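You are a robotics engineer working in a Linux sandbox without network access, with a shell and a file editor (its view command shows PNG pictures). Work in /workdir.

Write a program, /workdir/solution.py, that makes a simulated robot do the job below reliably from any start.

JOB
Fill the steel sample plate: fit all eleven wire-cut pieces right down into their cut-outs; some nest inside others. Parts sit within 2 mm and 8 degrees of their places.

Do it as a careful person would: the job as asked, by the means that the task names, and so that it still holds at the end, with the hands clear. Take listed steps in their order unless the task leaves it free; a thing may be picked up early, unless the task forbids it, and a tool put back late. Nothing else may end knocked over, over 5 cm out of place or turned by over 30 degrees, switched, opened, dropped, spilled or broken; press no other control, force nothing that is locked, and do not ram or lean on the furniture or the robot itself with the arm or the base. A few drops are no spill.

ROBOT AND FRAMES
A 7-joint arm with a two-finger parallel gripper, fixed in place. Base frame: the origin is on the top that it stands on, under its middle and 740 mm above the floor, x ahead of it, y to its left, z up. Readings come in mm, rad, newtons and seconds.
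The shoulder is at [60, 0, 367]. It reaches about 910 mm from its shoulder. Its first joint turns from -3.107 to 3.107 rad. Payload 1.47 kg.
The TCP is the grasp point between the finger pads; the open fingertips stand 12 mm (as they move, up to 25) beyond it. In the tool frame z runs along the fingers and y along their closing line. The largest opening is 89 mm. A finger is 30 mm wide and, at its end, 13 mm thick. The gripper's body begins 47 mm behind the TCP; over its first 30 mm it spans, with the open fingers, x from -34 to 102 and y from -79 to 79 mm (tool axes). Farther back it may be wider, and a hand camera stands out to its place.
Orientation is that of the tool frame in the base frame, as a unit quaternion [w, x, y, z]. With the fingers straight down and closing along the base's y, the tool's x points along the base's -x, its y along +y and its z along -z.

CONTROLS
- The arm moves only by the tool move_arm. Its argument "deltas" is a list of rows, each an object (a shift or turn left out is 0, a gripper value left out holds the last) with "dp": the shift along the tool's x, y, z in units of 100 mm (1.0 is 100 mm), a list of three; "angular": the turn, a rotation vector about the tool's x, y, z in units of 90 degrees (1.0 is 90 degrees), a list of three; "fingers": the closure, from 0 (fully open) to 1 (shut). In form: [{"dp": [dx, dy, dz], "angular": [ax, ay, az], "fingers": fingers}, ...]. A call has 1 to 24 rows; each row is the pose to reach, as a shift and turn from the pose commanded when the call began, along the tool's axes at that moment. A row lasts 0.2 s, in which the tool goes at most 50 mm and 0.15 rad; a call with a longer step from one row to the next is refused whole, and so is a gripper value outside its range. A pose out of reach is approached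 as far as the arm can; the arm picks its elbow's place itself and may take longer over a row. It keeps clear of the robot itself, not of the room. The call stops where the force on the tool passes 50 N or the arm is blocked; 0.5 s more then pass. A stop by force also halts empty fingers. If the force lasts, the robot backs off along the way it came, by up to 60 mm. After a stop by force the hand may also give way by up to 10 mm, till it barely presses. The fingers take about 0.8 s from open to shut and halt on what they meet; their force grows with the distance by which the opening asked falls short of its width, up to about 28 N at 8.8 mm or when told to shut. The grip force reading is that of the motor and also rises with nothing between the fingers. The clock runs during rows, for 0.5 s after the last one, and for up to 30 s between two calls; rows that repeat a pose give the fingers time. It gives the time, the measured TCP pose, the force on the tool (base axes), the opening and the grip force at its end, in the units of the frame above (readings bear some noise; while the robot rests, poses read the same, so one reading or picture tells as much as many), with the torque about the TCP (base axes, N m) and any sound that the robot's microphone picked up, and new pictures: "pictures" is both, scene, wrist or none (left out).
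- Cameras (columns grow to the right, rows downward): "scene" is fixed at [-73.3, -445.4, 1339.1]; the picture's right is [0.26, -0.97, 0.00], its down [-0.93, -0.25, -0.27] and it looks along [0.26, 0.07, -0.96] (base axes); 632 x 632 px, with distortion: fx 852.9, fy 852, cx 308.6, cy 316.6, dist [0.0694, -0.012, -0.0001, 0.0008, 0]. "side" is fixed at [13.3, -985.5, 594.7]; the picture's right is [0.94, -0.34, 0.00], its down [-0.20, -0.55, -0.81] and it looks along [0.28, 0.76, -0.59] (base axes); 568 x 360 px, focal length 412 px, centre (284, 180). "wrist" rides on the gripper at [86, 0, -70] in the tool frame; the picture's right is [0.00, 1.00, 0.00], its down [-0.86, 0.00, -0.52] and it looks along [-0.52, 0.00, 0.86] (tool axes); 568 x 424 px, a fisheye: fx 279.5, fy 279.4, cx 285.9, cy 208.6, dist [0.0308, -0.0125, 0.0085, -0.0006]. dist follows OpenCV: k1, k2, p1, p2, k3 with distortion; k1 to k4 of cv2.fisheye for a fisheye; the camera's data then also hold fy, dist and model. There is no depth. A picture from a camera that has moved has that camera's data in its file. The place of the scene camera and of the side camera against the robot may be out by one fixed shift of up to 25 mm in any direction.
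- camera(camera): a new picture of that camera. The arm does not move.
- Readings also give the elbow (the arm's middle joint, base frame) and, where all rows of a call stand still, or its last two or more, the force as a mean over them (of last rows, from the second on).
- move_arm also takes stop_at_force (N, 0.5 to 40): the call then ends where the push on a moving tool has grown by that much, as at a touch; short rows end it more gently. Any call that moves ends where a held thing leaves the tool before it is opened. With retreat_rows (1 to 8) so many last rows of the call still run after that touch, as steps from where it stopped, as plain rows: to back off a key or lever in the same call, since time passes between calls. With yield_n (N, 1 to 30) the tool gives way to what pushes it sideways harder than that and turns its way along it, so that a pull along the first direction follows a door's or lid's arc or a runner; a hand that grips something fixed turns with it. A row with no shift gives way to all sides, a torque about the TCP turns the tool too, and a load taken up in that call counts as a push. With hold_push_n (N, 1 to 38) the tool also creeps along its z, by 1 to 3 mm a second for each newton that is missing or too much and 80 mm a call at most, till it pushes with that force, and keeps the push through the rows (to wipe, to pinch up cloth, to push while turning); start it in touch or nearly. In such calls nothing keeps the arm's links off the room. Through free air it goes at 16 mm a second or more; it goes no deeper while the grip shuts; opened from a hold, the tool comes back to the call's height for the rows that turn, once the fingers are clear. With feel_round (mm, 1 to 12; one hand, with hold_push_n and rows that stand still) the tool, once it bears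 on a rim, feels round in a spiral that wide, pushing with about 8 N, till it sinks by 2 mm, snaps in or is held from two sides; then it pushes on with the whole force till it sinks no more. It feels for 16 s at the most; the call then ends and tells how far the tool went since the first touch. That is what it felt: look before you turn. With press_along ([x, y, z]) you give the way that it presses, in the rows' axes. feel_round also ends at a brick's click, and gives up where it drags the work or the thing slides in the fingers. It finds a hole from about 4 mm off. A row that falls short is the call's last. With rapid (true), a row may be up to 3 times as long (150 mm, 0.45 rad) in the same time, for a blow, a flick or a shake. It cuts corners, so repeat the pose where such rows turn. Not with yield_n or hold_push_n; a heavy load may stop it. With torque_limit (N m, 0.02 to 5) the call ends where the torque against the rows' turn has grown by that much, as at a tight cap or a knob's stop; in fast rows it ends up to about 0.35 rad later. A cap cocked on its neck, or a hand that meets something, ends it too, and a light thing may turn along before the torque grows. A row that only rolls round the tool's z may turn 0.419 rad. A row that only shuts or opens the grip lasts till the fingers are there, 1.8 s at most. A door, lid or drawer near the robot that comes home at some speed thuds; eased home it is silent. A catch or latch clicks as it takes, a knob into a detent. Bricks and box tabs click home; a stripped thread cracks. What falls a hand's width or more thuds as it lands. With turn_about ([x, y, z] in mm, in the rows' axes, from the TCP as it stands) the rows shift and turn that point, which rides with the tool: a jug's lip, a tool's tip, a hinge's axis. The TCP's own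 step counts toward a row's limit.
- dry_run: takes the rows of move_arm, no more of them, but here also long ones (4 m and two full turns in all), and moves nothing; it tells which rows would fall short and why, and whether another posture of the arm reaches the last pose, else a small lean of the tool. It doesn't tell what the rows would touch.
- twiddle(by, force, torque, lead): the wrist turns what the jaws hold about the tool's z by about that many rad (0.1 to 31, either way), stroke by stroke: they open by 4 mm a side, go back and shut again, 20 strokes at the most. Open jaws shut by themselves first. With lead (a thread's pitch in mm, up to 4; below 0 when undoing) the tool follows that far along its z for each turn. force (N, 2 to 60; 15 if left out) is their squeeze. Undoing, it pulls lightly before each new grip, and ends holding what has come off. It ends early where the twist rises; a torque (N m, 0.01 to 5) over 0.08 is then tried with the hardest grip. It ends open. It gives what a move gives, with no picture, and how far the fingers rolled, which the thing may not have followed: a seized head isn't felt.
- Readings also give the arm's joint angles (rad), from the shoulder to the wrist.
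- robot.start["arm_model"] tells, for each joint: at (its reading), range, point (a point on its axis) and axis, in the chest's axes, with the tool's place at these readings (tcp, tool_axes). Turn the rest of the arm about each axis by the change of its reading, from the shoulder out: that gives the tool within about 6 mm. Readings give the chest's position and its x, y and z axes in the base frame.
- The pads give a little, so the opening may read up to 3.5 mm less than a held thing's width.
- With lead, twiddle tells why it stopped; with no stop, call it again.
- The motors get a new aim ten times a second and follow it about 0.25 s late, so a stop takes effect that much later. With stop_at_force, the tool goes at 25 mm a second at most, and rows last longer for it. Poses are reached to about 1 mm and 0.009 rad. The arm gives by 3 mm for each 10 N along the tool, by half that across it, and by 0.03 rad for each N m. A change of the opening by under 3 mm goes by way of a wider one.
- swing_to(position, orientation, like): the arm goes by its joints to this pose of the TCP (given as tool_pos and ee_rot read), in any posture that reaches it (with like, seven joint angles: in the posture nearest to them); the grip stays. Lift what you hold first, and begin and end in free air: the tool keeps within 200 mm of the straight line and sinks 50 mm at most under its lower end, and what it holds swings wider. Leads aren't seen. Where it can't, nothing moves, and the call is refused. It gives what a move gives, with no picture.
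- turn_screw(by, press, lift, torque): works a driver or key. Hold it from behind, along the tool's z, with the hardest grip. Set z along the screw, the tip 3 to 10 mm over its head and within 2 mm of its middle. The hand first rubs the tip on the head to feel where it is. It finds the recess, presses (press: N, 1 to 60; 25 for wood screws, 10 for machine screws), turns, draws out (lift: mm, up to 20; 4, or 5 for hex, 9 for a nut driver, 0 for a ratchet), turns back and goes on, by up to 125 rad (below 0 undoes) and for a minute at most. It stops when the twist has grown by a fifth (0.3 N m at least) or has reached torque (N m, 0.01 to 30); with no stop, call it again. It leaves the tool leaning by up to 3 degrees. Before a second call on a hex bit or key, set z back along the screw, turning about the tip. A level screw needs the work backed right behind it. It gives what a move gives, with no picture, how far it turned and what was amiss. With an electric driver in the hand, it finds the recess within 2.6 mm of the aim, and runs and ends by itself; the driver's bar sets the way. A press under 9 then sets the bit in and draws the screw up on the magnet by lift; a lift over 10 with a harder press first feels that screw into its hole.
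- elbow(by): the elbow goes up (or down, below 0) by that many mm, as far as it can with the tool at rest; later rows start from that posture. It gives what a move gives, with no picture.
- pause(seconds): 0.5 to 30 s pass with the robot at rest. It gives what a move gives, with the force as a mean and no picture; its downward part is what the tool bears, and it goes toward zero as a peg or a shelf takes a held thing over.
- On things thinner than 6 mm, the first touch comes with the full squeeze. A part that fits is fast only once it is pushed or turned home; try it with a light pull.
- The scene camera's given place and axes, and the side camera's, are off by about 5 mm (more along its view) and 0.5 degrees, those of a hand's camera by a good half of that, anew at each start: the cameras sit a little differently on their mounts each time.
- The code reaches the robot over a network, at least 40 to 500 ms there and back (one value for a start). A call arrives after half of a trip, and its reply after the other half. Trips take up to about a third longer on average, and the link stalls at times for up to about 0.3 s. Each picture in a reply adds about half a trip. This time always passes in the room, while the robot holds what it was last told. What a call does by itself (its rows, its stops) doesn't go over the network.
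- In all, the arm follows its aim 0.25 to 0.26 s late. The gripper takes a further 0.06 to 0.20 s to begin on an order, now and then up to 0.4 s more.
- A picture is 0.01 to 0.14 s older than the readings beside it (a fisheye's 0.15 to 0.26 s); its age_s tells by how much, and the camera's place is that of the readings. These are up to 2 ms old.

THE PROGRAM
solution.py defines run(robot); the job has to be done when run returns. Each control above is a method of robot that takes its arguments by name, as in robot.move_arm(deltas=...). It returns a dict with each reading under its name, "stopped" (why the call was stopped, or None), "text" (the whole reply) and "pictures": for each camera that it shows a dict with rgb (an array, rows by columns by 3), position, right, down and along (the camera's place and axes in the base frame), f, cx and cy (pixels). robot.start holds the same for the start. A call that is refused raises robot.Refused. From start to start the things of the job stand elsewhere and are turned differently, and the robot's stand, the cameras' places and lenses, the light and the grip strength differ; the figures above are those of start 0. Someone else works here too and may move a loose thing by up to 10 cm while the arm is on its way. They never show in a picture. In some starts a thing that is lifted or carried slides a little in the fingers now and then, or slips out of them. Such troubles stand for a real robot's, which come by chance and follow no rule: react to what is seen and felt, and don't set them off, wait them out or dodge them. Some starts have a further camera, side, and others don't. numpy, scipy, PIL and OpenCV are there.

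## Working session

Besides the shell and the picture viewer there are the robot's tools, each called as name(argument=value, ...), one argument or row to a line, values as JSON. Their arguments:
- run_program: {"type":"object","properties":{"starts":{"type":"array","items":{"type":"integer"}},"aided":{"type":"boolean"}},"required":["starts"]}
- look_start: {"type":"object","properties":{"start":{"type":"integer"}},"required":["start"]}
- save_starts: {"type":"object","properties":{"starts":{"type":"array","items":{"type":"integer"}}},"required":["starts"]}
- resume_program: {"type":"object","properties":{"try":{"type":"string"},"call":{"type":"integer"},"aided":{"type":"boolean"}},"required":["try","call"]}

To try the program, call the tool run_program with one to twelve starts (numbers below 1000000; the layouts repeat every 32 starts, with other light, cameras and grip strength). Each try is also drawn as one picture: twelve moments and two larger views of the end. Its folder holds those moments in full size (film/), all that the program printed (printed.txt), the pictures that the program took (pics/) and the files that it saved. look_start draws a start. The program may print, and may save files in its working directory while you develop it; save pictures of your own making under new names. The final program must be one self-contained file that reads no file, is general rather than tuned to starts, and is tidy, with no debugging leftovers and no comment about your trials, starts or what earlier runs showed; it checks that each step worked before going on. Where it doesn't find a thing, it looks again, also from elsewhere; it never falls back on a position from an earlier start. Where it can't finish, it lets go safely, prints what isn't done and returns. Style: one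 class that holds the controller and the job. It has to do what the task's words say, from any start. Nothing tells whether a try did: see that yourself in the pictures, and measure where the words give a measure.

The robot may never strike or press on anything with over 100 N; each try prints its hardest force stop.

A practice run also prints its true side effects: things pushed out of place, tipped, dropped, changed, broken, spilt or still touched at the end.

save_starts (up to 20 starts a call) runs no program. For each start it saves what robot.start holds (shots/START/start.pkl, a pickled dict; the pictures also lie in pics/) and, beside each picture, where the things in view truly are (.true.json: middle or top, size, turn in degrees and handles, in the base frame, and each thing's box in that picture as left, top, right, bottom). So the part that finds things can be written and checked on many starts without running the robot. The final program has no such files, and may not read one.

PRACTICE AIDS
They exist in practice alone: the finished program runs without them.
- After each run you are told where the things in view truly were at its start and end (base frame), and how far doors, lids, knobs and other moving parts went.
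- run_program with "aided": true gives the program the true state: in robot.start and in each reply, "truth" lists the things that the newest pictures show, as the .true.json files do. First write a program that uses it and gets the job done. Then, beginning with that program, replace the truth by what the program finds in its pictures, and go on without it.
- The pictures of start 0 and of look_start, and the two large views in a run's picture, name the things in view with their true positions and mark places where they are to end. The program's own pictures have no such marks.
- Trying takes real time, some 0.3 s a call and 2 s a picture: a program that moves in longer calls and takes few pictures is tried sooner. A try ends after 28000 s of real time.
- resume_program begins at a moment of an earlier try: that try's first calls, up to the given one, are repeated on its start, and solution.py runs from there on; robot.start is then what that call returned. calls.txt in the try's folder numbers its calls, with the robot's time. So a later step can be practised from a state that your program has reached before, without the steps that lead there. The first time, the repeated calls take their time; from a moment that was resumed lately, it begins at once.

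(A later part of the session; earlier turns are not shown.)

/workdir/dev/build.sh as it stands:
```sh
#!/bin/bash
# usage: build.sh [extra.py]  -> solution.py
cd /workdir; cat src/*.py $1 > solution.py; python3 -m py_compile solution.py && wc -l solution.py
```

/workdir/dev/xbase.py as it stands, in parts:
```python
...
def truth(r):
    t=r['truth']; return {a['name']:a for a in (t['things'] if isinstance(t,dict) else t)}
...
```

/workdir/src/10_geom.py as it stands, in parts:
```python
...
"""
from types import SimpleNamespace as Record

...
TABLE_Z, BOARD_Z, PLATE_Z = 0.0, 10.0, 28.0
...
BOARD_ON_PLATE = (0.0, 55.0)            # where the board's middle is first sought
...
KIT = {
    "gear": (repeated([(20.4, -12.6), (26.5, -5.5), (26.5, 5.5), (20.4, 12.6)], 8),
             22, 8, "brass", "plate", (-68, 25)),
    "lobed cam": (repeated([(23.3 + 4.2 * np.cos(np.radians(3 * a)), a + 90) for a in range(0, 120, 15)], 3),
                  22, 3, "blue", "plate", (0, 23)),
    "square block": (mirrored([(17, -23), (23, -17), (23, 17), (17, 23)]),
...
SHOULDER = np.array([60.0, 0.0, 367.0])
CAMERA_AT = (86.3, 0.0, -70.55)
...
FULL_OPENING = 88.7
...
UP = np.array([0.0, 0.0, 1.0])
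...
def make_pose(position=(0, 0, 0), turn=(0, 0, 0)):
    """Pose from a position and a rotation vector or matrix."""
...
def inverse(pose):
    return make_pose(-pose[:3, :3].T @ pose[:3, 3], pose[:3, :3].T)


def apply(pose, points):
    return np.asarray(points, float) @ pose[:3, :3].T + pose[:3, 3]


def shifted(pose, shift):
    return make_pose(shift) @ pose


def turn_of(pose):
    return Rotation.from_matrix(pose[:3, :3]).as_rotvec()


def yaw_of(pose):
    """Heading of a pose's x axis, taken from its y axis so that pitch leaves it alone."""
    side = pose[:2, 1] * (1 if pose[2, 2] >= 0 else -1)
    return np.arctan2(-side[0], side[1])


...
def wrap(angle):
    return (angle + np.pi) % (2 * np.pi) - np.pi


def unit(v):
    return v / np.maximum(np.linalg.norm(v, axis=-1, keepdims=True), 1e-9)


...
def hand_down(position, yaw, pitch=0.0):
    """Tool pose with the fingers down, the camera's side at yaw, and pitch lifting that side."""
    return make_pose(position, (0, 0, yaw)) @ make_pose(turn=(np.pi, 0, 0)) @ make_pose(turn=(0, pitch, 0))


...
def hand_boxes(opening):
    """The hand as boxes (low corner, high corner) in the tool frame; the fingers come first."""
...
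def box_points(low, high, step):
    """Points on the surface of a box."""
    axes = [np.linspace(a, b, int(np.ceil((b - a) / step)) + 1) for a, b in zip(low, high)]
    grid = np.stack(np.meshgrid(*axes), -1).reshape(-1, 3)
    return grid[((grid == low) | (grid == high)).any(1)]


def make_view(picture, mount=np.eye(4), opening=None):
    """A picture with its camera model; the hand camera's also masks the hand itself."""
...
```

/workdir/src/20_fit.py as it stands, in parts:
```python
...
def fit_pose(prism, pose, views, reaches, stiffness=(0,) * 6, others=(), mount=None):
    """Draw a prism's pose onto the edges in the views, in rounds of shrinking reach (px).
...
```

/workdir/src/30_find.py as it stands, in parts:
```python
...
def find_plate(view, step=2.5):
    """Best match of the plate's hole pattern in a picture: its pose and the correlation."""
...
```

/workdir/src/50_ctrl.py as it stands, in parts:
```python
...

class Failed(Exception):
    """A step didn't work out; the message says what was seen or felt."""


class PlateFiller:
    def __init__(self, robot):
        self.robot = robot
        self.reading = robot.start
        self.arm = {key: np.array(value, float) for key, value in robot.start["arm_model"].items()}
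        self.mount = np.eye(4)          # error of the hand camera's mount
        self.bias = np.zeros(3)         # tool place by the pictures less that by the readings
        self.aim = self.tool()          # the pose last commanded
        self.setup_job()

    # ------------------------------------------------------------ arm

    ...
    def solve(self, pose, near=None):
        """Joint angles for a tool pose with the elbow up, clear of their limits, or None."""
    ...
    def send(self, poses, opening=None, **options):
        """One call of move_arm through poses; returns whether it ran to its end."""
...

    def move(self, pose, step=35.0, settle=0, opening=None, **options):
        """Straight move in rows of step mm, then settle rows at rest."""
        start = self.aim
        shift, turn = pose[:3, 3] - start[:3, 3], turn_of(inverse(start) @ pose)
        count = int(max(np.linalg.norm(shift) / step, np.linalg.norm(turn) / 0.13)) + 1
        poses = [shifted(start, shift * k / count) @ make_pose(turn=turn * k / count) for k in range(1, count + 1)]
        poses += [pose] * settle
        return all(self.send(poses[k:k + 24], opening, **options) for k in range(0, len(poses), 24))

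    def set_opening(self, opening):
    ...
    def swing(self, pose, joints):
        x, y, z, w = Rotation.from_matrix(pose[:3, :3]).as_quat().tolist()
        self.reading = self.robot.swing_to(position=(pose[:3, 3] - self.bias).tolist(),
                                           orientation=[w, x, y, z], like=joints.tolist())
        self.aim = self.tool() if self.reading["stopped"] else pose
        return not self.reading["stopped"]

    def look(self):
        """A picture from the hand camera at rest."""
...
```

View /workdir/pics/a.png

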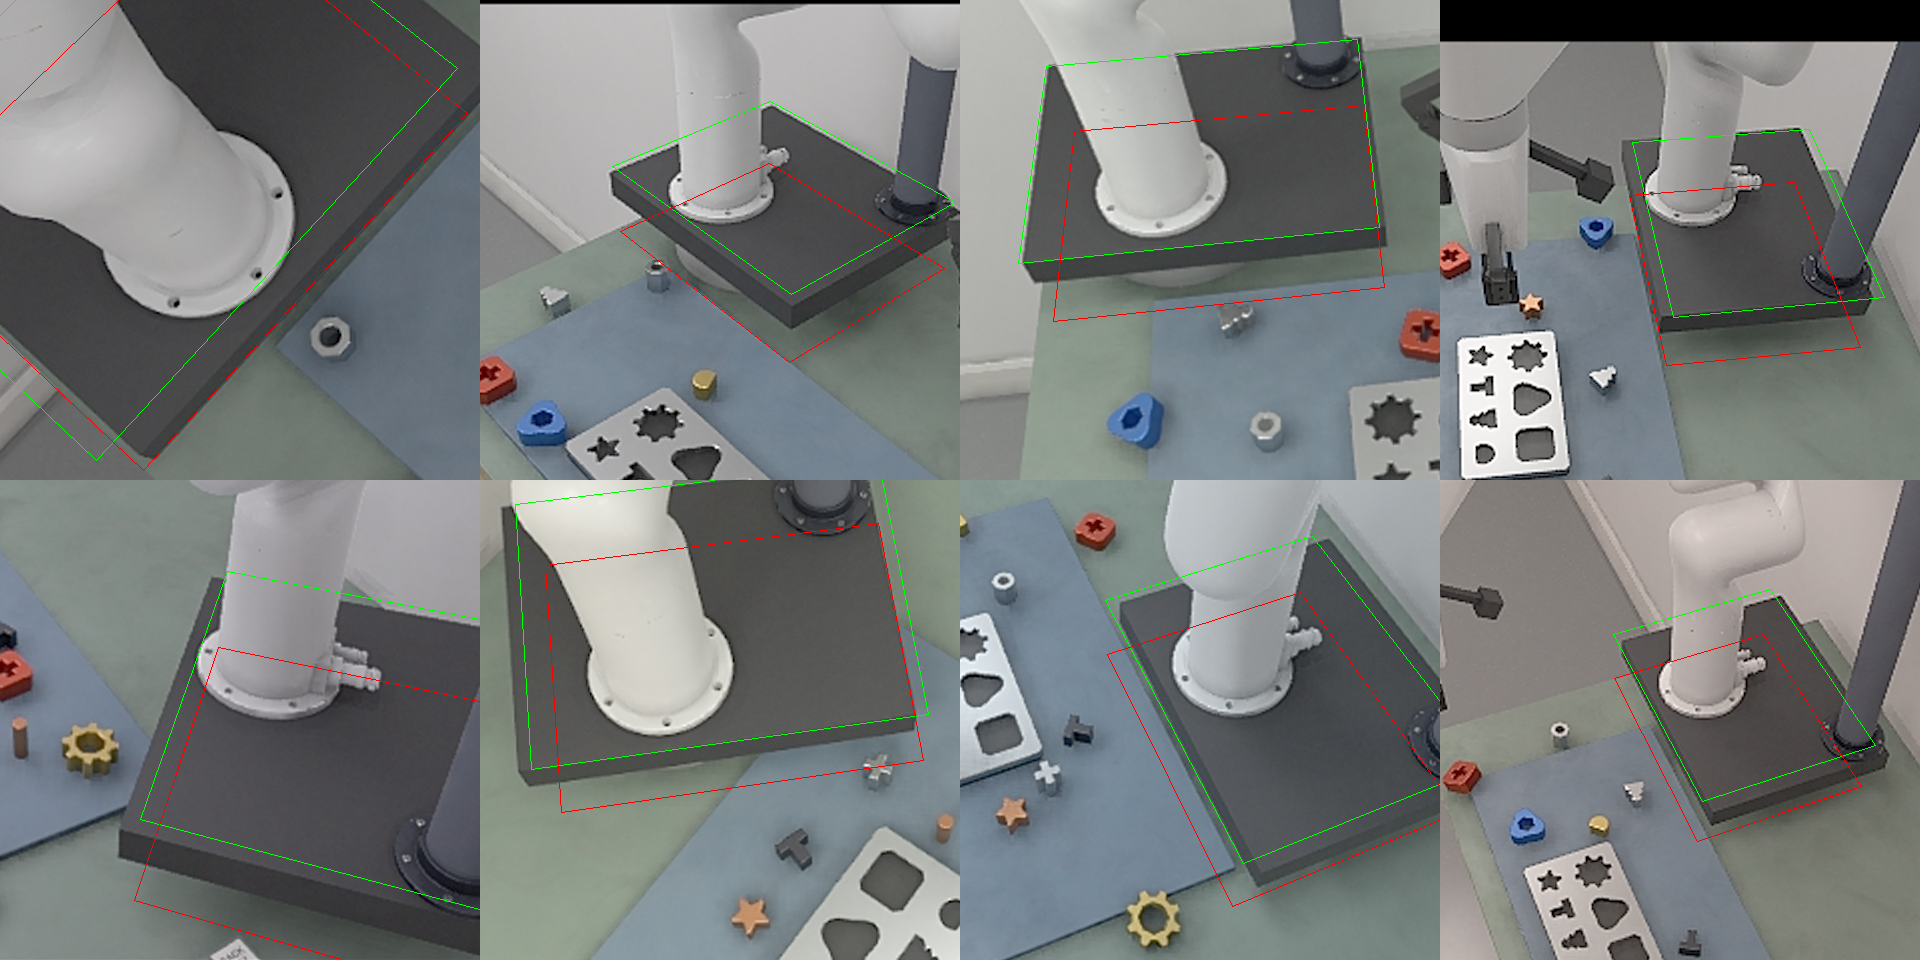

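```bash
cd /workdir && python3 - <<'E'
import re
s=open('src/50_ctrl.py').read()
s=s.replace('''class Failed(Exception):
    """A step didn't work out; the message says what was seen or felt."""


class PlateFiller:
''','''class PlateFiller:
    """Controller and job.  A step that doesn't work out raises RuntimeError with what was seen or felt."""

''')
s=s.replace("        self.setup_job()\n","""        self.plate = self.board = None
        self.fixtures = [(make_pose((0, 0, TABLE_Z - 50)), (2000, 2000, 50)), STAND]
""")
s=s.rstrip()+'''

    def travel(self, pose):
        """Bring the empty hand from one pose above the pieces to another."""
        joints = self.solve(pose)
        if joints is None:
            raise RuntimeError("no posture reaches the pose")
        path = route(self.aim, pose)
        if np.abs(joints - self.joints()).max() > 0.6 or stand_gap(path, self.reading["width"]) < 15:
            self.move(raised(self.aim))
            high = raised(pose)
            joints = self.solve(high, joints)
            if joints is None or not self.swing(high, joints):
                raise RuntimeError("the arm didn't swing to its place")
            path = route(self.aim, pose)
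        if not self.follow(path):
            raise RuntimeError(f"the arm fell short ({self.reading['stopped']})")

    def look_at(self, target, distance, turn=0.0, slant=0.0):
        """A view of a point from about that distance, slant from the vertical and turn from outboard."""
        for change in np.radians((0, 10, -10, 20, -20, 30, 40, 50)):
            for extra in (0, 30, 60, 100):
                pose = viewing_pose(target, distance + extra, bearing_of(target) + turn, slant + change)
                cloud = apply(pose, hand_cloud(FULL_OPENING))
                if (cloud[:, 2].min() > CLEAR_Z and box_distance(cloud, *STAND).min() > 25
                        and self.solve(pose) is not None and self.solve(raised(pose)) is not None):
                    self.travel(pose)
                    return self.look()
        return None

    # ------------------------------------------------------------ the plate

    def sight_plate(self):
        """Rough pose of the plate from the fixed camera, with the arm moved aside where it hides it."""
        best, score = find_plate(make_view(self.reading["pictures"]["scene"]))
        bearing = bearing_of(self.aim[:3, 3])
        for aside in sorted((-0.9, 0.0, 0.9), key=lambda b: abs(abs(b - bearing) - 1.0)):
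            if score > 0.6:
                break
            self.travel(hand_down(SHOULDER + (330 * np.cos(aside), 330 * np.sin(aside), -100), aside))
            seen = find_plate(make_view(self.robot.camera(camera="scene")["pictures"]["scene"]))
            best, score = max((best, score), seen, find_plate(self.look()), key=lambda found: found[1])
        return best

    def calibrate(self):
        """Fit the plate's pose and the hand camera's mount together, from views all round the plate."""
        view = self.look_at(self.sight_plate()[:3, 3], 230)
        plate, score = find_plate(view)
        if score < 0.5:
            raise RuntimeError("the plate wasn't found")
        views = [view]
        for turn, slant, along in ((-1.6, 0.3, 35), (-0.5, 0.6, -35), (0.7, 0.3, -35), (2.0, 0.45, 35)):
            views.append(self.look_at(apply(plate, (along, 0, 6)), 150, turn, slant))
        views = [view for view in views if view]
        fit = fit_pose(PLATE, plate, views, (12, 8, 5, 3, 2, 2), FLAT, mount=np.eye(4))
        if fit.quality < 0.45:
            raise RuntimeError("the plate's edges don't fit the pictures")
        self.plate, self.mount = fit.pose, fit.mount
        return views

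    def survey(self):
        """Views that cover the board and the table round it."""
        middle = self.plate @ make_pose((*BOARD_ON_PLATE, 0))
        spots = [apply(middle, (x, y, 0)) for y, xs in ((-115, SURVEY_X), (115, SURVEY_X[::-1])) for x in xs]
        views = [self.look_at(spot, 220) for spot in spots]
        return [view for view in views if view]


'''
s=s.replace('''        return all(self.send(poses[k:k + 24], opening, **options) for k in range(0, len(poses), 24))
''','''        return self.follow(poses, opening, **options)
''').replace('''    def move(self, pose,''','''    def follow(self, poses, opening=None, **options):
        return all(self.send(poses[k:k + 24], opening, **options) for k in range(0, len(poses), 24))

    def move(self, pose,''').replace('''        start = self.aim
        shift, turn''','''        start = self.aim
        if np.allclose(pose, start) and not settle:
            return True
        shift, turn''')
open('src/50_ctrl.py','w').write(s)
g=open('src/10_geom.py').read()
g=g.replace("from types import","from functools import lru_cache\nfrom types import")
open('src/10_geom.py','w').write(g)
E
cat > src/40_plan.py <<'E'
# ---------------------------------------------------------------- room for the hand

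CLEAR_Z = 64.0              # above every piece
SWING_Z = 150.0
SURVEY_X = (-300, -150, 0, 150, 300)
STAND = (make_pose((2.5, 42, 85)), (135, 170, 15))      # the slab that carries the arm


@lru_cache(maxsize=None)
def hand_cloud(opening):
    return np.concatenate([box_points(low, high, 8 if k < 2 else 20)
                           for k, (low, high) in enumerate(hand_boxes(opening))])


def box_distance(points, pose, half):
    """Distance of points from a box; below zero inside it."""
    beyond = np.abs(apply(inverse(pose), points)) - half
    return np.linalg.norm(np.maximum(beyond, 0), axis=-1) + np.minimum(beyond.max(-1), 0)


def stand_gap(poses, opening):
    return min(box_distance(apply(pose, hand_cloud(round(opening))), *STAND).min() for pose in poses)


def bearing_of(point):
    return np.arctan2(point[1] - SHOULDER[1], point[0] - SHOULDER[0])


def reach_of(point):
    return np.linalg.norm(point[..., :2] - SHOULDER[:2], axis=-1)


def raised(pose):
    """The pose moved up and out to where a swing may begin or end."""
    outward = unit(pose[:2, 3] - SHOULDER[:2]) * max(0, 260 - reach_of(pose[:3, 3]))
    return shifted(pose, (*outward, max(0, SWING_Z - pose[2, 3])))


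def viewing_pose(target, distance, yaw, slant):
    """Tool pose that shows the target in the free part of the hand camera's picture."""
    line = np.radians(21)
    pose = hand_down((0, 0, 0), yaw, line - slant)
    return shifted(pose, target - apply(pose, CAMERA_AT + distance * np.array([-np.sin(line), 0, np.cos(line)])))


def route(start, end, berth=240.0):
    """Rows from start to end: straight, but bent round the arm's foot and never past the last joint's stops."""
    share = np.linspace(0, 1, 120)[:, None]
    line = start[:3, 3] + share * (end[:3, 3] - start[:3, 3])
    reach, length = reach_of(line), np.linalg.norm(line[-1] - line[0])
    least = np.minimum(berth, np.minimum(reach[0] + length * share[:, 0], reach[-1] + length * (1 - share[:, 0])))
    line[:, :2] = SHOULDER[:2] + unit(line[:, :2] - SHOULDER[:2]) * np.maximum(reach, least)[:, None]
    first, last = (np.r_[wrap(bearing_of(pose[:3, 3]) - yaw_of(pose)),
                         turn_of(inverse(hand_down(UP, yaw_of(pose))) @ pose)] for pose in (start, end))
    poses = [hand_down(point, bearing_of(point) - turns[0]) @ make_pose(turn=turns[1:])
             for point, turns in zip(line, first + share * (last - first))]
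    rows = [start]
    for pose, following in zip(poses, poses[1:]):
        step = inverse(rows[-1]) @ following
        if np.linalg.norm(step[:3, 3]) > 40 or np.linalg.norm(turn_of(step)) > 0.14:
            rows.append(pose)
    return rows[1:] + [end]


E
cat > dev/collect.py <<'E'
import pickle,time
np.set_printoptions(precision=2,suppress=True,linewidth=200)
def pack(v,tag,truth):
    d=dict(vars(v)); d['rgb']=d['rgb'].astype(np.uint8); d['maps']={}; d['tag']=tag; d['truth']=truth; return d
def run(robot):
    t0=time.time(); log=[]; truth={}
    cam=robot.camera
    class R:
        def __getattr__(s,n): return getattr(robot,n)
        def camera(s,**k):
            r=cam(**k); t=r['truth']; truth.update({x['name']:x for x in (t['things'] if isinstance(t,dict) else t)}); return r
    c=PlateFiller(R()); tag=['cal']; look=c.look
    def look2():
        v=look(); log.append((v,tag[0],dict(truth))); print(tag[0],'t',c.reading['t'],'real %.0f'%(time.time()-t0),c.reading['joint angles'],c.aim[:3,3]); return v
    c.look=look2
    try:
        c.calibrate(); print(c.plate[:3,3],np.degrees(yaw_of(c.plate)),c.mount[:3,3],turn_of(c.mount)*1e3,c.bias)
        tag[0]='survey'; c.survey()
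        names=[n for n in KIT if n in truth and (truth[n]['tilt']>45 or reach_of(np.array(truth[n]['centre']))<190)]
        names+=[n for n in KIT if n in truth and 2<truth[n]['tilt']<45][-1:]
        for n in names:
            tag[0]=n
            for turn,slant in ((0,0.05),(-0.7,0.6),(0.7,0.6)): c.look_at(np.array(truth[n]['centre']),140,turn,slant)
    finally:
        pickle.dump(dict(views=[pack(*l) for l in log],plate=c.plate,mount=c.mount),open('log.pkl','wb'))
E
dev/build.sh dev/collect.py
```

```text
675 solution.py
```

run_program(
  starts=[6,7,15,20],
  aided=true,
)

```text
start 6: the program ran to its end; ended at 111 s after 93 calls; force stops 0; side effects: none; picture: runs/008_start6/film.png
truly, at the start (base frame, mm): gear middle [223.0, 142.0, 21.0], turned -150.0 degrees; lobed cam middle [423.0, -267.0, 16.0], turned -152.0 degrees; square block middle [639.0, -174.0, 21.0], turned -36.0 degrees; star middle [282.0, 50.0, 21.0], turned -130.0 degrees; tee piece middle [356.0, -50.0, 21.0], turned -2.0 degrees; fir tree root middle [559.0, -230.0, 21.0], turned -42.0 degrees; flatted disc middle [661.0, -248.0, 11.0], turned 73.0 degrees; octagon sleeve middle [329.0, 84.0, 26.0], turned -67.0 degrees; hexagon middle [326.0, 312.0, 11.0], turned -128.0 degrees; cross middle [261.0, 195.0, 26.0], turned 82.0 degrees; round pin middle [423.0, 204.0, 21.0], turned 149.0 degrees; sample plate middle [470.0, 4.0, 19.0], turned 135.0 degrees; sample kit board middle [431.0, -35.0, 5.0], turned 135.0 degrees
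truly, at the end (base frame, mm): gear middle [223.0, 142.0, 21.0], turned -150.0 degrees; lobed cam middle [423.0, -267.0, 16.0], turned -152.0 degrees; square block middle [639.0, -174.0, 21.0], turned -36.0 degrees; star middle [282.0, 50.0, 21.0], turned -130.0 degrees; tee piece middle [356.0, -50.0, 21.0], turned -2.0 degrees; fir tree root middle [559.0, -230.0, 21.0], turned -42.0 degrees; flatted disc middle [661.0, -248.0, 11.0], turned 73.0 degrees; octagon sleeve middle [329.0, 84.0, 26.0], turned -67.0 degrees; hexagon middle [326.0, 312.0, 11.0], turned -128.0 degrees; cross middle [261.0, 195.0, 26.0], turned 82.0 degrees; round pin middle [423.0, 204.0, 21.0], turned 149.0 degrees; sample kit board middle [431.0, -35.0, 5.0], turned 135.0 degrees; sample plate middle [470.0, 4.0, 19.0], turned 135.0 degrees
truly, parts that move: brown mailer left inner wall turns from 90 (shut) to 0 (open) degrees: 0 at the start, 0 to 0 on the way, 0 at the end; brown mailer left wall top turns from 90 (shut) to 0 (open) degrees: 0 at the start, 0 to 0 on the way, 0 at the end
cal t 10.0 real 16 [0.895, -0.405, 0.002, 2.618, 0.005, 0.929, -0.005] [264.7  258.34 266.92]
cal t 17.1 real 27 [0.019, -0.155, -0.016, 3.007, -0.075, -0.075, 0.052] [397.19   8.74 155.17]
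cal t 24.5 real 37 [0.201, 0.253, -0.023, 2.532, -0.169, 0.37, 1.869] [443.55  64.42  95.34]
cal t 30.4 real 44 [-0.112, 0.393, 0.035, 2.227, 0.141, 0.737, 0.358] [481.26 -14.1  103.19]
cal t 36.1 real 51 [-0.134, 0.283, 0.021, 2.513, 0.148, 0.298, -0.906] [465.15 -44.68  94.99]
cal t 41.4 real 58 [-0.08, 0.25, 0.087, 2.534, -0.298, 0.332, -1.785] [458.18   3.69 100.  ]
[469.03   3.38  22.  ] 135.10114656930347 [-1.13 -0.37  3.87] [-0.02  6.96 -1.9 ] [-0.74 -0.12 -0.03]
survey t 48.4 real 68 [-0.222, 0.593, -0.021, 1.923, 0.037, 0.262, -0.026] [ 670.37 -152.43  145.18]
survey t 51.2 real 72 [-0.106, 0.302, -0.002, 2.426, 0.005, 0.045, -0.002] [562.65 -54.18 145.45]
survey t 53.9 real 77 [0.045, 0.061, 0.045, 2.8, -0.033, -0.082, 0.023] [456.4   40.46 145.05]
survey t 56.8 real 82 [0.346, -0.145, 0.012, 3.056, -0.166, -0.138, 0.113] [354.36 129.43 145.18]
survey t 59.6 real 87 [0.885, -0.209, -0.079, 2.941, -0.068, 0.218, 0.049] [276.49 233.39 152.79]
survey t 64.2 real 94 [0.871, -0.482, 0.019, 3.033, 0.01, 0.916, -0.01] [159.51 123.26 151.93]
survey t 70.1 real 101 [-0.063, -0.517, 0.0, 3.049, 0.0, 0.764, 0.0] [256.46 -11.91 156.31]
survey t 73.1 real 105 [-0.333, -0.372, -0.087, 3.079, -0.096, 0.241, 0.061] [ 318.5  -104.57  153.14]
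survey t 75.8 real 110 [-0.463, 0.059, -0.059, 2.798, -0.054, -0.08, 0.047] [ 407.24 -195.72  145.15]
survey t 78.7 real 114 [-0.586, 0.394, 0.007, 2.276, -0.002, 0.105, 0.003] [ 515.37 -298.52  145.18]
hexagon t 84.2 real 120 [0.773, 0.25, 0.12, 2.868, 0.124, -0.291, -0.105] [292.36 272.82  86.86]
hexagon t 89.3 real 126 [0.836, 0.349, -0.019, 2.304, 0.236, 0.688, 0.456] [321.6  311.24 102.76]
hexagon t 94.6 real 132 [0.88, 0.353, 0.028, 2.302, -0.236, 0.689, -0.459] [326.12 307.64 102.44]
lobed cam t 100.6 real 139 [-0.672, 0.283, 0.073, 2.737, 0.147, -0.197, -0.122] [ 381.51 -236.51   92.17]
lobed cam t 105.8 real 144 [-0.63, 0.463, -0.019, 2.194, 0.248, 0.681, 0.476] [ 418.01 -246.27   82.94]
lobed cam t 111.2 real 150 [-0.586, 0.466, -0.024, 2.19, -0.211, 0.684, -0.497] [ 401.7  -268.3    82.86]

start 7: the program ran to its end; ended at 107 s after 85 calls; force stops 0; side effects: none; picture: runs/008_start7/film.png
truly, at the start (base frame, mm): gear middle [237.0, 599.0, 11.0], turned -62.0 degrees; lobed cam middle [403.0, 121.0, 21.0], turned -98.0 degrees; square block middle [409.0, 25.0, 21.0], turned 2.0 degrees; star middle [439.0, 472.0, 18.0], turned 114.0 degrees; tee piece middle [228.0, 423.0, 21.0], turned 7.0 degrees; fir tree root middle [279.0, -61.0, 11.0], turned 9.0 degrees; flatted disc middle [235.0, 182.0, 21.0], turned -155.0 degrees; octagon sleeve middle [164.0, 1.0, 26.0], turned -178.0 degrees; hexagon middle [315.0, 463.0, 26.0], turned 169.0 degrees; cross middle [323.0, 419.0, 26.0], turned 170.0 degrees; round pin middle [438.0, 333.0, 21.0], turned 120.0 degrees; sample kit board middle [280.0, 270.0, 5.0], turned 90.0 degrees; red parts case middle [220.0, 755.0, 9.0], turned -173.0 degrees; sample plate middle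 [335.0, 270.0, 19.0], turned 90.0 degrees; blue parts case middle [360.0, 760.0, 9.0], turned 172.0 degrees
truly, at the end (base frame, mm): gear middle [237.0, 599.0, 11.0], turned -62.0 degrees; lobed cam middle [403.0, 121.0, 21.0], turned -98.0 degrees; square block middle [409.0, 25.0, 21.0], turned 2.0 degrees; star middle [439.0, 472.0, 18.0], turned 114.0 degrees; tee piece middle [228.0, 423.0, 21.0], turned 7.0 degrees; fir tree root middle [279.0, -61.0, 11.0], turned 9.0 degrees; flatted disc middle [235.0, 182.0, 21.0], turned -155.0 degrees; octagon sleeve middle [164.0, 1.0, 26.0], turned -178.0 degrees; hexagon middle [315.0, 463.0, 26.0], turned 169.0 degrees; cross middle [323.0, 419.0, 26.0], turned 170.0 degrees; round pin middle [438.0, 333.0, 21.0], turned 120.0 degrees; sample plate middle [335.0, 270.0, 19.0], turned 90.0 degrees; sample kit board middle [280.0, 270.0, 5.0], turned 90.0 degrees; blue parts case middle [360.0, 760.0, 9.0], turned 172.0 degrees; red parts case middle [220.0, 755.0, 9.0], turned -173.0 degrees
truly, parts that move: brown mailer left inner wall turns from 90 (shut) to 0 (open) degrees: 0 at the start, 0 to 0 on the way, 0 at the end
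cal t 7.3 real 12 [0.808, -0.094, -0.058, 2.944, -0.103, -0.075, 0.077] [313.61 251.74 155.38]
cal t 15.4 real 25 [0.944, 0.309, -0.003, 2.445, -0.169, 0.398, 1.857] [308.18 333.18  95.26]
cal t 21.5 real 32 [0.646, 0.225, 0.042, 2.499, 0.164, 0.635, 0.333] [319.77 234.24 103.16]
cal t 27.4 real 40 [0.607, 0.127, 0.044, 2.765, 0.201, 0.209, -0.956] [329.04 200.89  95.14]
cal t 33.1 real 47 [0.78, 0.302, 0.009, 2.452, -0.222, 0.356, -1.847] [360.43 299.62  99.88]
[334.88 270.87  22.  ] 89.6958492964928 [-1.16 -0.06 -1.69] [-5.59  4.04  2.31] [0.34 0.86 0.18]
survey t 40.3 real 55 [-0.086, -0.272, -0.01, 3.004, -0.026, 0.218, 0.016] [360.42 -26.44 153.15]
survey t 43.3 real 60 [0.265, -0.197, 0.098, 2.932, 0.079, 0.216, -0.054] [363.2  109.44 152.82]
survey t 46.6 real 65 [0.609, 0.014, 0.209, 2.859, 0.548, -0.11, -0.414] [351.89 235.8  145.24]
survey t 49.6 real 70 [1.107, 0.257, -0.15, 2.506, 0.325, 0.014, -0.251] [361.15 377.32 145.2 ]
survey t 52.6 real 74 [1.189, 0.543, -0.14, 2.026, 0.239, 0.218, -0.176] [368.44 522.98 145.2 ]
survey t 56.1 real 80 [1.478, 0.354, -0.072, 2.351, 0.122, 0.073, -0.091] [156.3  517.49 145.09]
survey t 59.2 real 84 [1.41, 0.023, -0.052, 2.866, 0.119, -0.113, -0.082] [152.18 368.04 145.21]
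survey t 64.2 real 92 [1.197, -0.297, 0.009, 2.929, 0.003, 0.489, 0.0] [161.19 262.6  156.75]
survey t 67.9 real 98 [0.932, -0.681, -0.093, 3.046, -0.07, 0.935, 0.04] [182.83 143.54 182.32]
survey t 75.1 real 107 [-0.255, -0.55, -0.028, 3.074, -0.019, 0.951, 0.005] [198.74 -37.84 152.02]
octagon sleeve t 78.2 real 112 [-0.054, -0.468, 0.075, 3.077, 0.04, 0.915, -0.03] [193.69   1.34 139.31]
octagon sleeve t 81.6 real 117 [-0.304, -0.48, -0.066, 3.094, 0.127, 0.916, 0.236] [189.2  -19.69 138.43]
octagon sleeve t 87.6 real 123 [0.185, -0.503, 0.236, 3.101, -0.026, 0.915, -0.318] [188.66  22.07 138.38]
star t 95.0 real 131 [0.89, 0.548, 0.0, 2.19, -0.03, 0.086, 0.026] [406.89 431.86  93.91]
star t 100.6 real 137 [0.859, 0.857, 0.012, 1.477, 0.166, 0.998, 0.565] [418.07 467.96  84.9 ]
star t 106.5 real 143 [0.906, 0.855, 0.017, 1.478, -0.188, 0.997, -0.559] [439.57 450.71  84.89]

start 15: the program ran to its end; ended at 114 s after 98 calls; force stops 0; side effects: none; picture: runs/008_start15/film.png
truly, at the start (base frame, mm): gear middle [258.0, 541.0, 21.0], turned -4.0 degrees; lobed cam middle [192.0, -29.0, 21.0], turned -127.0 degrees; square block middle [407.0, 9.0, 21.0], turned -148.0 degrees; star middle [298.0, 113.0, 21.0], turned -34.0 degrees; tee piece middle [224.0, 409.0, 21.0], turned 25.0 degrees; fir tree root middle [210.0, 246.0, 21.0], turned -57.0 degrees; flatted disc middle [458.0, 82.0, 12.0], turned -93.0 degrees; octagon sleeve middle [324.0, 447.0, 26.0], turned 68.0 degrees; hexagon middle [332.0, 510.0, 26.0], turned 107.0 degrees; cross middle [388.0, 608.0, 13.0], turned -3.0 degrees; round pin middle [390.0, 447.0, 31.0], turned -47.0 degrees; sample plate middle [335.0, 270.0, 19.0], turned 90.0 degrees; sample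 kit board middle [280.0, 270.0, 5.0], turned 90.0 degrees
truly, at the end (base frame, mm): gear middle [258.0, 541.0, 21.0], turned -4.0 degrees; lobed cam middle [192.0, -29.0, 21.0], turned -127.0 degrees; square block middle [407.0, 9.0, 21.0], turned -148.0 degrees; star middle [298.0, 113.0, 21.0], turned -34.0 degrees; tee piece middle [224.0, 409.0, 21.0], turned 25.0 degrees; fir tree root middle [210.0, 246.0, 21.0], turned -57.0 degrees; flatted disc middle [458.0, 82.0, 12.0], turned -93.0 degrees; octagon sleeve middle [324.0, 447.0, 26.0], turned 68.0 degrees; hexagon middle [332.0, 510.0, 26.0], turned 107.0 degrees; cross middle [388.0, 608.0, 13.0], turned -3.0 degrees; round pin middle [390.0, 447.0, 31.0], turned -47.0 degrees; blue parts case middle [360.0, 760.0, 9.0], turned 172.0 degrees; red parts case middle [220.0, 755.0, 9.0], turned -173.0 degrees; sample plate middle [335.0, 270.0, 19.0], turned 90.0 degrees; sample kit board middle [280.0, 270.0, 5.0], turned 90.0 degrees
truly, parts that move: brown mailer left inner wall turns from 90 (shut) to 0 (open) degrees: 0 at the start, 0 to 0 on the way, 0 at the end; brown mailer left wall top turns from 90 (shut) to 0 (open) degrees: 0 at the start, 0 to 0 on the way, 0 at the end
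cal t 7.9 real 15 [0.824, -0.166, 0.03, 3.018, 0.194, -0.077, -0.138] [294.41 237.96 155.1 ]
cal t 15.8 real 27 [0.929, 0.305, 0.002, 2.447, -0.171, 0.403, 1.857] [310.93 330.57  95.18]
cal t 21.4 real 34 [0.634, 0.218, 0.047, 2.505, 0.166, 0.632, 0.337] [322.28 231.62 103.04]
cal t 26.8 real 41 [0.593, 0.126, 0.049, 2.763, 0.195, 0.208, -0.951] [331.38 198.48  95.36]
cal t 32.0 real 48 [0.761, 0.298, 0.021, 2.452, -0.225, 0.361, -1.841] [363.05 296.81 100.1 ]
[335.67 269.43  22.  ] 89.75983765550751 [-0.74  1.14 -1.86] [-5.6   2.51  5.36] [ 1.08 -0.56  0.15]
survey t 39.1 real 57 [-0.058, -0.269, -0.045, 2.998, -0.031, 0.223, 0.019] [361.65 -27.71 152.84]
survey t 41.9 real 61 [0.278, -0.204, 0.084, 2.936, 0.056, 0.218, -0.035] [363.56 108.11 152.79]
survey t 44.8 real 66 [0.525, 0.0, 0.187, 2.88, 0.124, -0.105, -0.093] [352.55 234.5  145.14]
survey t 47.6 real 70 [1.025, 0.251, -0.087, 2.506, 0.213, 0.017, -0.159] [361.84 376.06 145.27]
survey t 50.2 real 75 [1.121, 0.531, -0.075, 2.03, 0.134, 0.222, -0.101] [368.94 521.65 145.42]
survey t 53.3 real 80 [1.41, 0.347, -0.017, 2.353, 0.016, 0.073, -0.007] [156.68 515.8  145.29]
survey t 56.1 real 85 [1.332, 0.009, -0.003, 2.868, 0.003, -0.105, -0.002] [152.78 366.55 145.14]
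survey t 60.9 real 92 [1.229, -0.297, -0.031, 2.929, -0.017, 0.49, 0.012] [162.08 260.92 156.68]
survey t 64.4 real 98 [0.956, -0.658, -0.12, 3.042, -0.091, 0.913, 0.075] [183.9  141.76 182.36]
survey t 71.0 real 106 [-0.187, -0.541, -0.122, 3.07, -0.079, 0.942, 0.054] [199.59 -39.93 151.77]
lobed cam t 73.3 real 110 [-0.141, -0.703, -0.089, 3.094, -0.065, 0.953, 0.056] [222.55 -35.8  171.28]
lobed cam t 76.4 real 115 [-0.316, -0.325, -0.234, 3.002, 0.106, 0.84, 0.305] [211.68 -54.72 133.49]
lobed cam t 80.5 real 120 [0.052, -0.314, 0.045, 2.998, -0.187, 0.846, -0.237] [220.86 -14.02 133.42]
flatted disc t 85.8 real 126 [0.141, 0.234, 0.077, 2.876, 0.068, -0.284, -0.056] [407.86  71.66  87.8 ]
flatted disc t 90.8 real 131 [0.145, 0.339, 0.014, 2.321, 0.218, 0.679, 0.469] [454.14  83.99 103.85]
flatted disc t 96.1 real 136 [0.222, 0.335, 0.03, 2.323, -0.236, 0.686, -0.456] [455.34  78.61 103.62]
cross t 101.9 real 142 [1.063, 0.759, 0.014, 1.806, -0.03, 0.264, 0.024] [363.65 562.77  88.86]
cross t 108.0 real 148 [1.052, 1.325, -0.014, 0.62, 0.161, 1.388, 0.627] [368.26 600.15  79.73]
cross t 113.8 real 154 [1.094, 1.347, 0.042, 0.581, -0.185, 1.403, -0.616] [392.19 587.28  79.93]

start 20: the program ran to its end; ended at 133 s after 102 calls; force stops 0; side effects: none; picture: runs/008_start20/film.png
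truly, at the start (base frame, mm): gear middle [103.0, 443.0, 18.0], turned 98.0 degrees; lobed cam middle [515.0, 366.0, 21.0], turned -161.0 degrees; square block middle [670.0, 341.0, 11.0], turned 163.0 degrees; star middle [437.0, 454.0, 11.0], turned 107.0 degrees; tee piece middle [280.0, 190.0, 21.0], turned 130.0 degrees; fir tree root middle [656.0, 122.0, 11.0], turned 56.0 degrees; flatted disc middle [561.0, 111.0, 11.0], turned -156.0 degrees; octagon sleeve middle [658.0, 254.0, 16.0], turned -137.0 degrees; hexagon middle [7.0, 402.0, 11.0], turned 88.0 degrees; cross middle [358.0, 447.0, 20.0], turned 158.0 degrees; round pin middle [358.0, 215.0, 31.0], turned -98.0 degrees; sample plate middle [330.0, 335.0, 19.0], turned -180.0 degrees; blue parts case middle [-160.0, 360.0, 9.0], turned -98.0 degrees; sample kit board middle [330.0, 280.0, 5.0], turned -180.0 degrees
truly, at the end (base frame, mm): gear middle [103.0, 443.0, 18.0], turned 98.0 degrees; lobed cam middle [515.0, 366.0, 21.0], turned -161.0 degrees; square block middle [670.0, 341.0, 11.0], turned 163.0 degrees; star middle [437.0, 454.0, 11.0], turned 107.0 degrees; tee piece middle [280.0, 190.0, 21.0], turned 130.0 degrees; fir tree root middle [656.0, 122.0, 11.0], turned 56.0 degrees; flatted disc middle [561.0, 111.0, 11.0], turned -156.0 degrees; octagon sleeve middle [658.0, 254.0, 16.0], turned -137.0 degrees; hexagon middle [7.0, 402.0, 11.0], turned 88.0 degrees; cross middle [358.0, 447.0, 20.0], turned 158.0 degrees; round pin middle [358.0, 215.0, 31.0], turned -98.0 degrees; sample plate middle [330.0, 335.0, 19.0], turned -180.0 degrees; sample kit board middle [330.0, 280.0, 5.0], turned -180.0 degrees
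truly, parts that move: brown mailer left inner wall turns from 90 (shut) to 0 (open) degrees: 0 at the start, 0 to 0 on the way, 0 at the end; brown mailer left wall top turns from 90 (shut) to 0 (open) degrees: 0 at the start, 0 to 0 on the way, 0 at the end
cal t 7.6 real 13 [0.883, -0.045, 0.019, 2.883, 0.003, -0.063, 0.0] [292.88 294.51 155.37]
cal t 15.9 real 26 [1.059, 0.316, -0.002, 2.428, -0.164, 0.415, 1.85] [267.8  359.84  95.28]
cal t 22.5 real 33 [0.777, 0.44, 0.031, 2.147, 0.127, 0.768, 0.374] [352.52 332.42 103.05]
cal t 28.9 real 40 [0.703, 0.326, 0.063, 2.436, 0.084, 0.333, -0.845] [365.95 300.48  95.02]
cal t 35.2 real 48 [0.866, 0.298, 0.044, 2.447, -0.243, 0.367, -1.824] [323.8  332.73 100.  ]
[329.45 335.2   22.  ] -179.96579229212423 [-1.15  0.7   5.64] [-4.76  4.73 -3.28] [-0.53  0.59  0.08]
survey t 42.9 real 57 [0.609, 0.614, -0.003, 1.885, 0.016, 0.279, -0.019] [583.98 363.95 145.24]
survey t 46.3 real 62 [0.74, 0.34, 0.009, 2.37, -0.035, 0.061, 0.03] [439.27 357.52 145.11]
survey t 49.7 real 66 [0.934, 0.122, 0.016, 2.721, -0.098, -0.068, 0.075] [298.34 349.56 145.17]
survey t 53.0 real 72 [1.096, -0.051, 0.155, 2.948, -0.117, -0.124, 0.093] [163.24 342.2  145.18]
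survey t 56.3 real 76 [1.503, -0.105, 0.059, 2.991, -0.291, -0.119, 0.209] [ 33.76 339.74 145.17]
survey t 62.6 real 85 [1.738, -0.614, 0.021, 3.103, 0.014, 0.808, -0.009] [ 27.03 178.26 156.37]
survey t 69.0 real 94 [0.918, -0.424, 0.026, 2.978, 0.012, 0.749, -0.012] [187.58 176.44 156.27]
survey t 72.5 real 99 [0.599, -0.346, -0.089, 3.056, -0.091, 0.243, 0.045] [301.3  147.96 153.02]
survey t 75.8 real 104 [0.365, 0.058, 0.005, 2.806, -0.021, -0.089, 0.014] [428.1  145.18 145.33]
survey t 79.1 real 109 [0.264, 0.377, 0.012, 2.302, 0.002, 0.099, -0.014] [576.44 150.04 145.27]
fir tree root t 82.0 real 113 [0.192, 0.571, 0.005, 2.18, 0.019, 0.073, -0.024] [605.54 111.56  86.75]
fir tree root t 88.2 real 120 [0.15, 0.894, 0.003, 1.346, 0.157, 1.096, 0.567] [652.17 123.93 102.67]
fir tree root t 94.9 real 127 [0.246, 0.887, 0.0, 1.36, -0.162, 1.087, -0.569] [653.33 118.47 102.62]
hexagon t 101.7 real 133 [1.649, 0.25, 0.056, 2.88, 0.035, -0.305, -0.037] [ 13.87 351.05  86.68]
hexagon t 107.7 real 139 [1.651, 0.337, 0.002, 2.321, 0.223, 0.682, 0.464] [  4.67 398.31 102.62]
hexagon t 113.8 real 145 [1.714, 0.337, 0.033, 2.321, -0.237, 0.684, -0.452] [ 10.34 399.05 102.64]
cross t 120.0 real 152 [0.981, 0.417, 0.002, 2.449, 0.016, -0.042, -0.017] [329.37 404.31  95.73]
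cross t 126.1 real 157 [0.93, 0.658, 0.031, 1.824, 0.168, 0.853, 0.553] [337.41 440.98  86.92]
cross t 132.6 real 164 [0.99, 0.66, 0.019, 1.822, -0.208, 0.857, -0.525] [360.38 425.91  86.91]
```

```bash
ls /workdir/runs
```

```text
002_start1
004_start0
005_start0
006_start0
007_start0
008_start15
008_start20
008_start6
008_start7
```

```bash
cd /workdir && sed -i "s/; print(tag\[0\],'t'.*c.aim\[:3,3\]); return v/; return v/" dev/collect.py && dev/build.sh dev/collect.py
```

```text
675 solution.py
```

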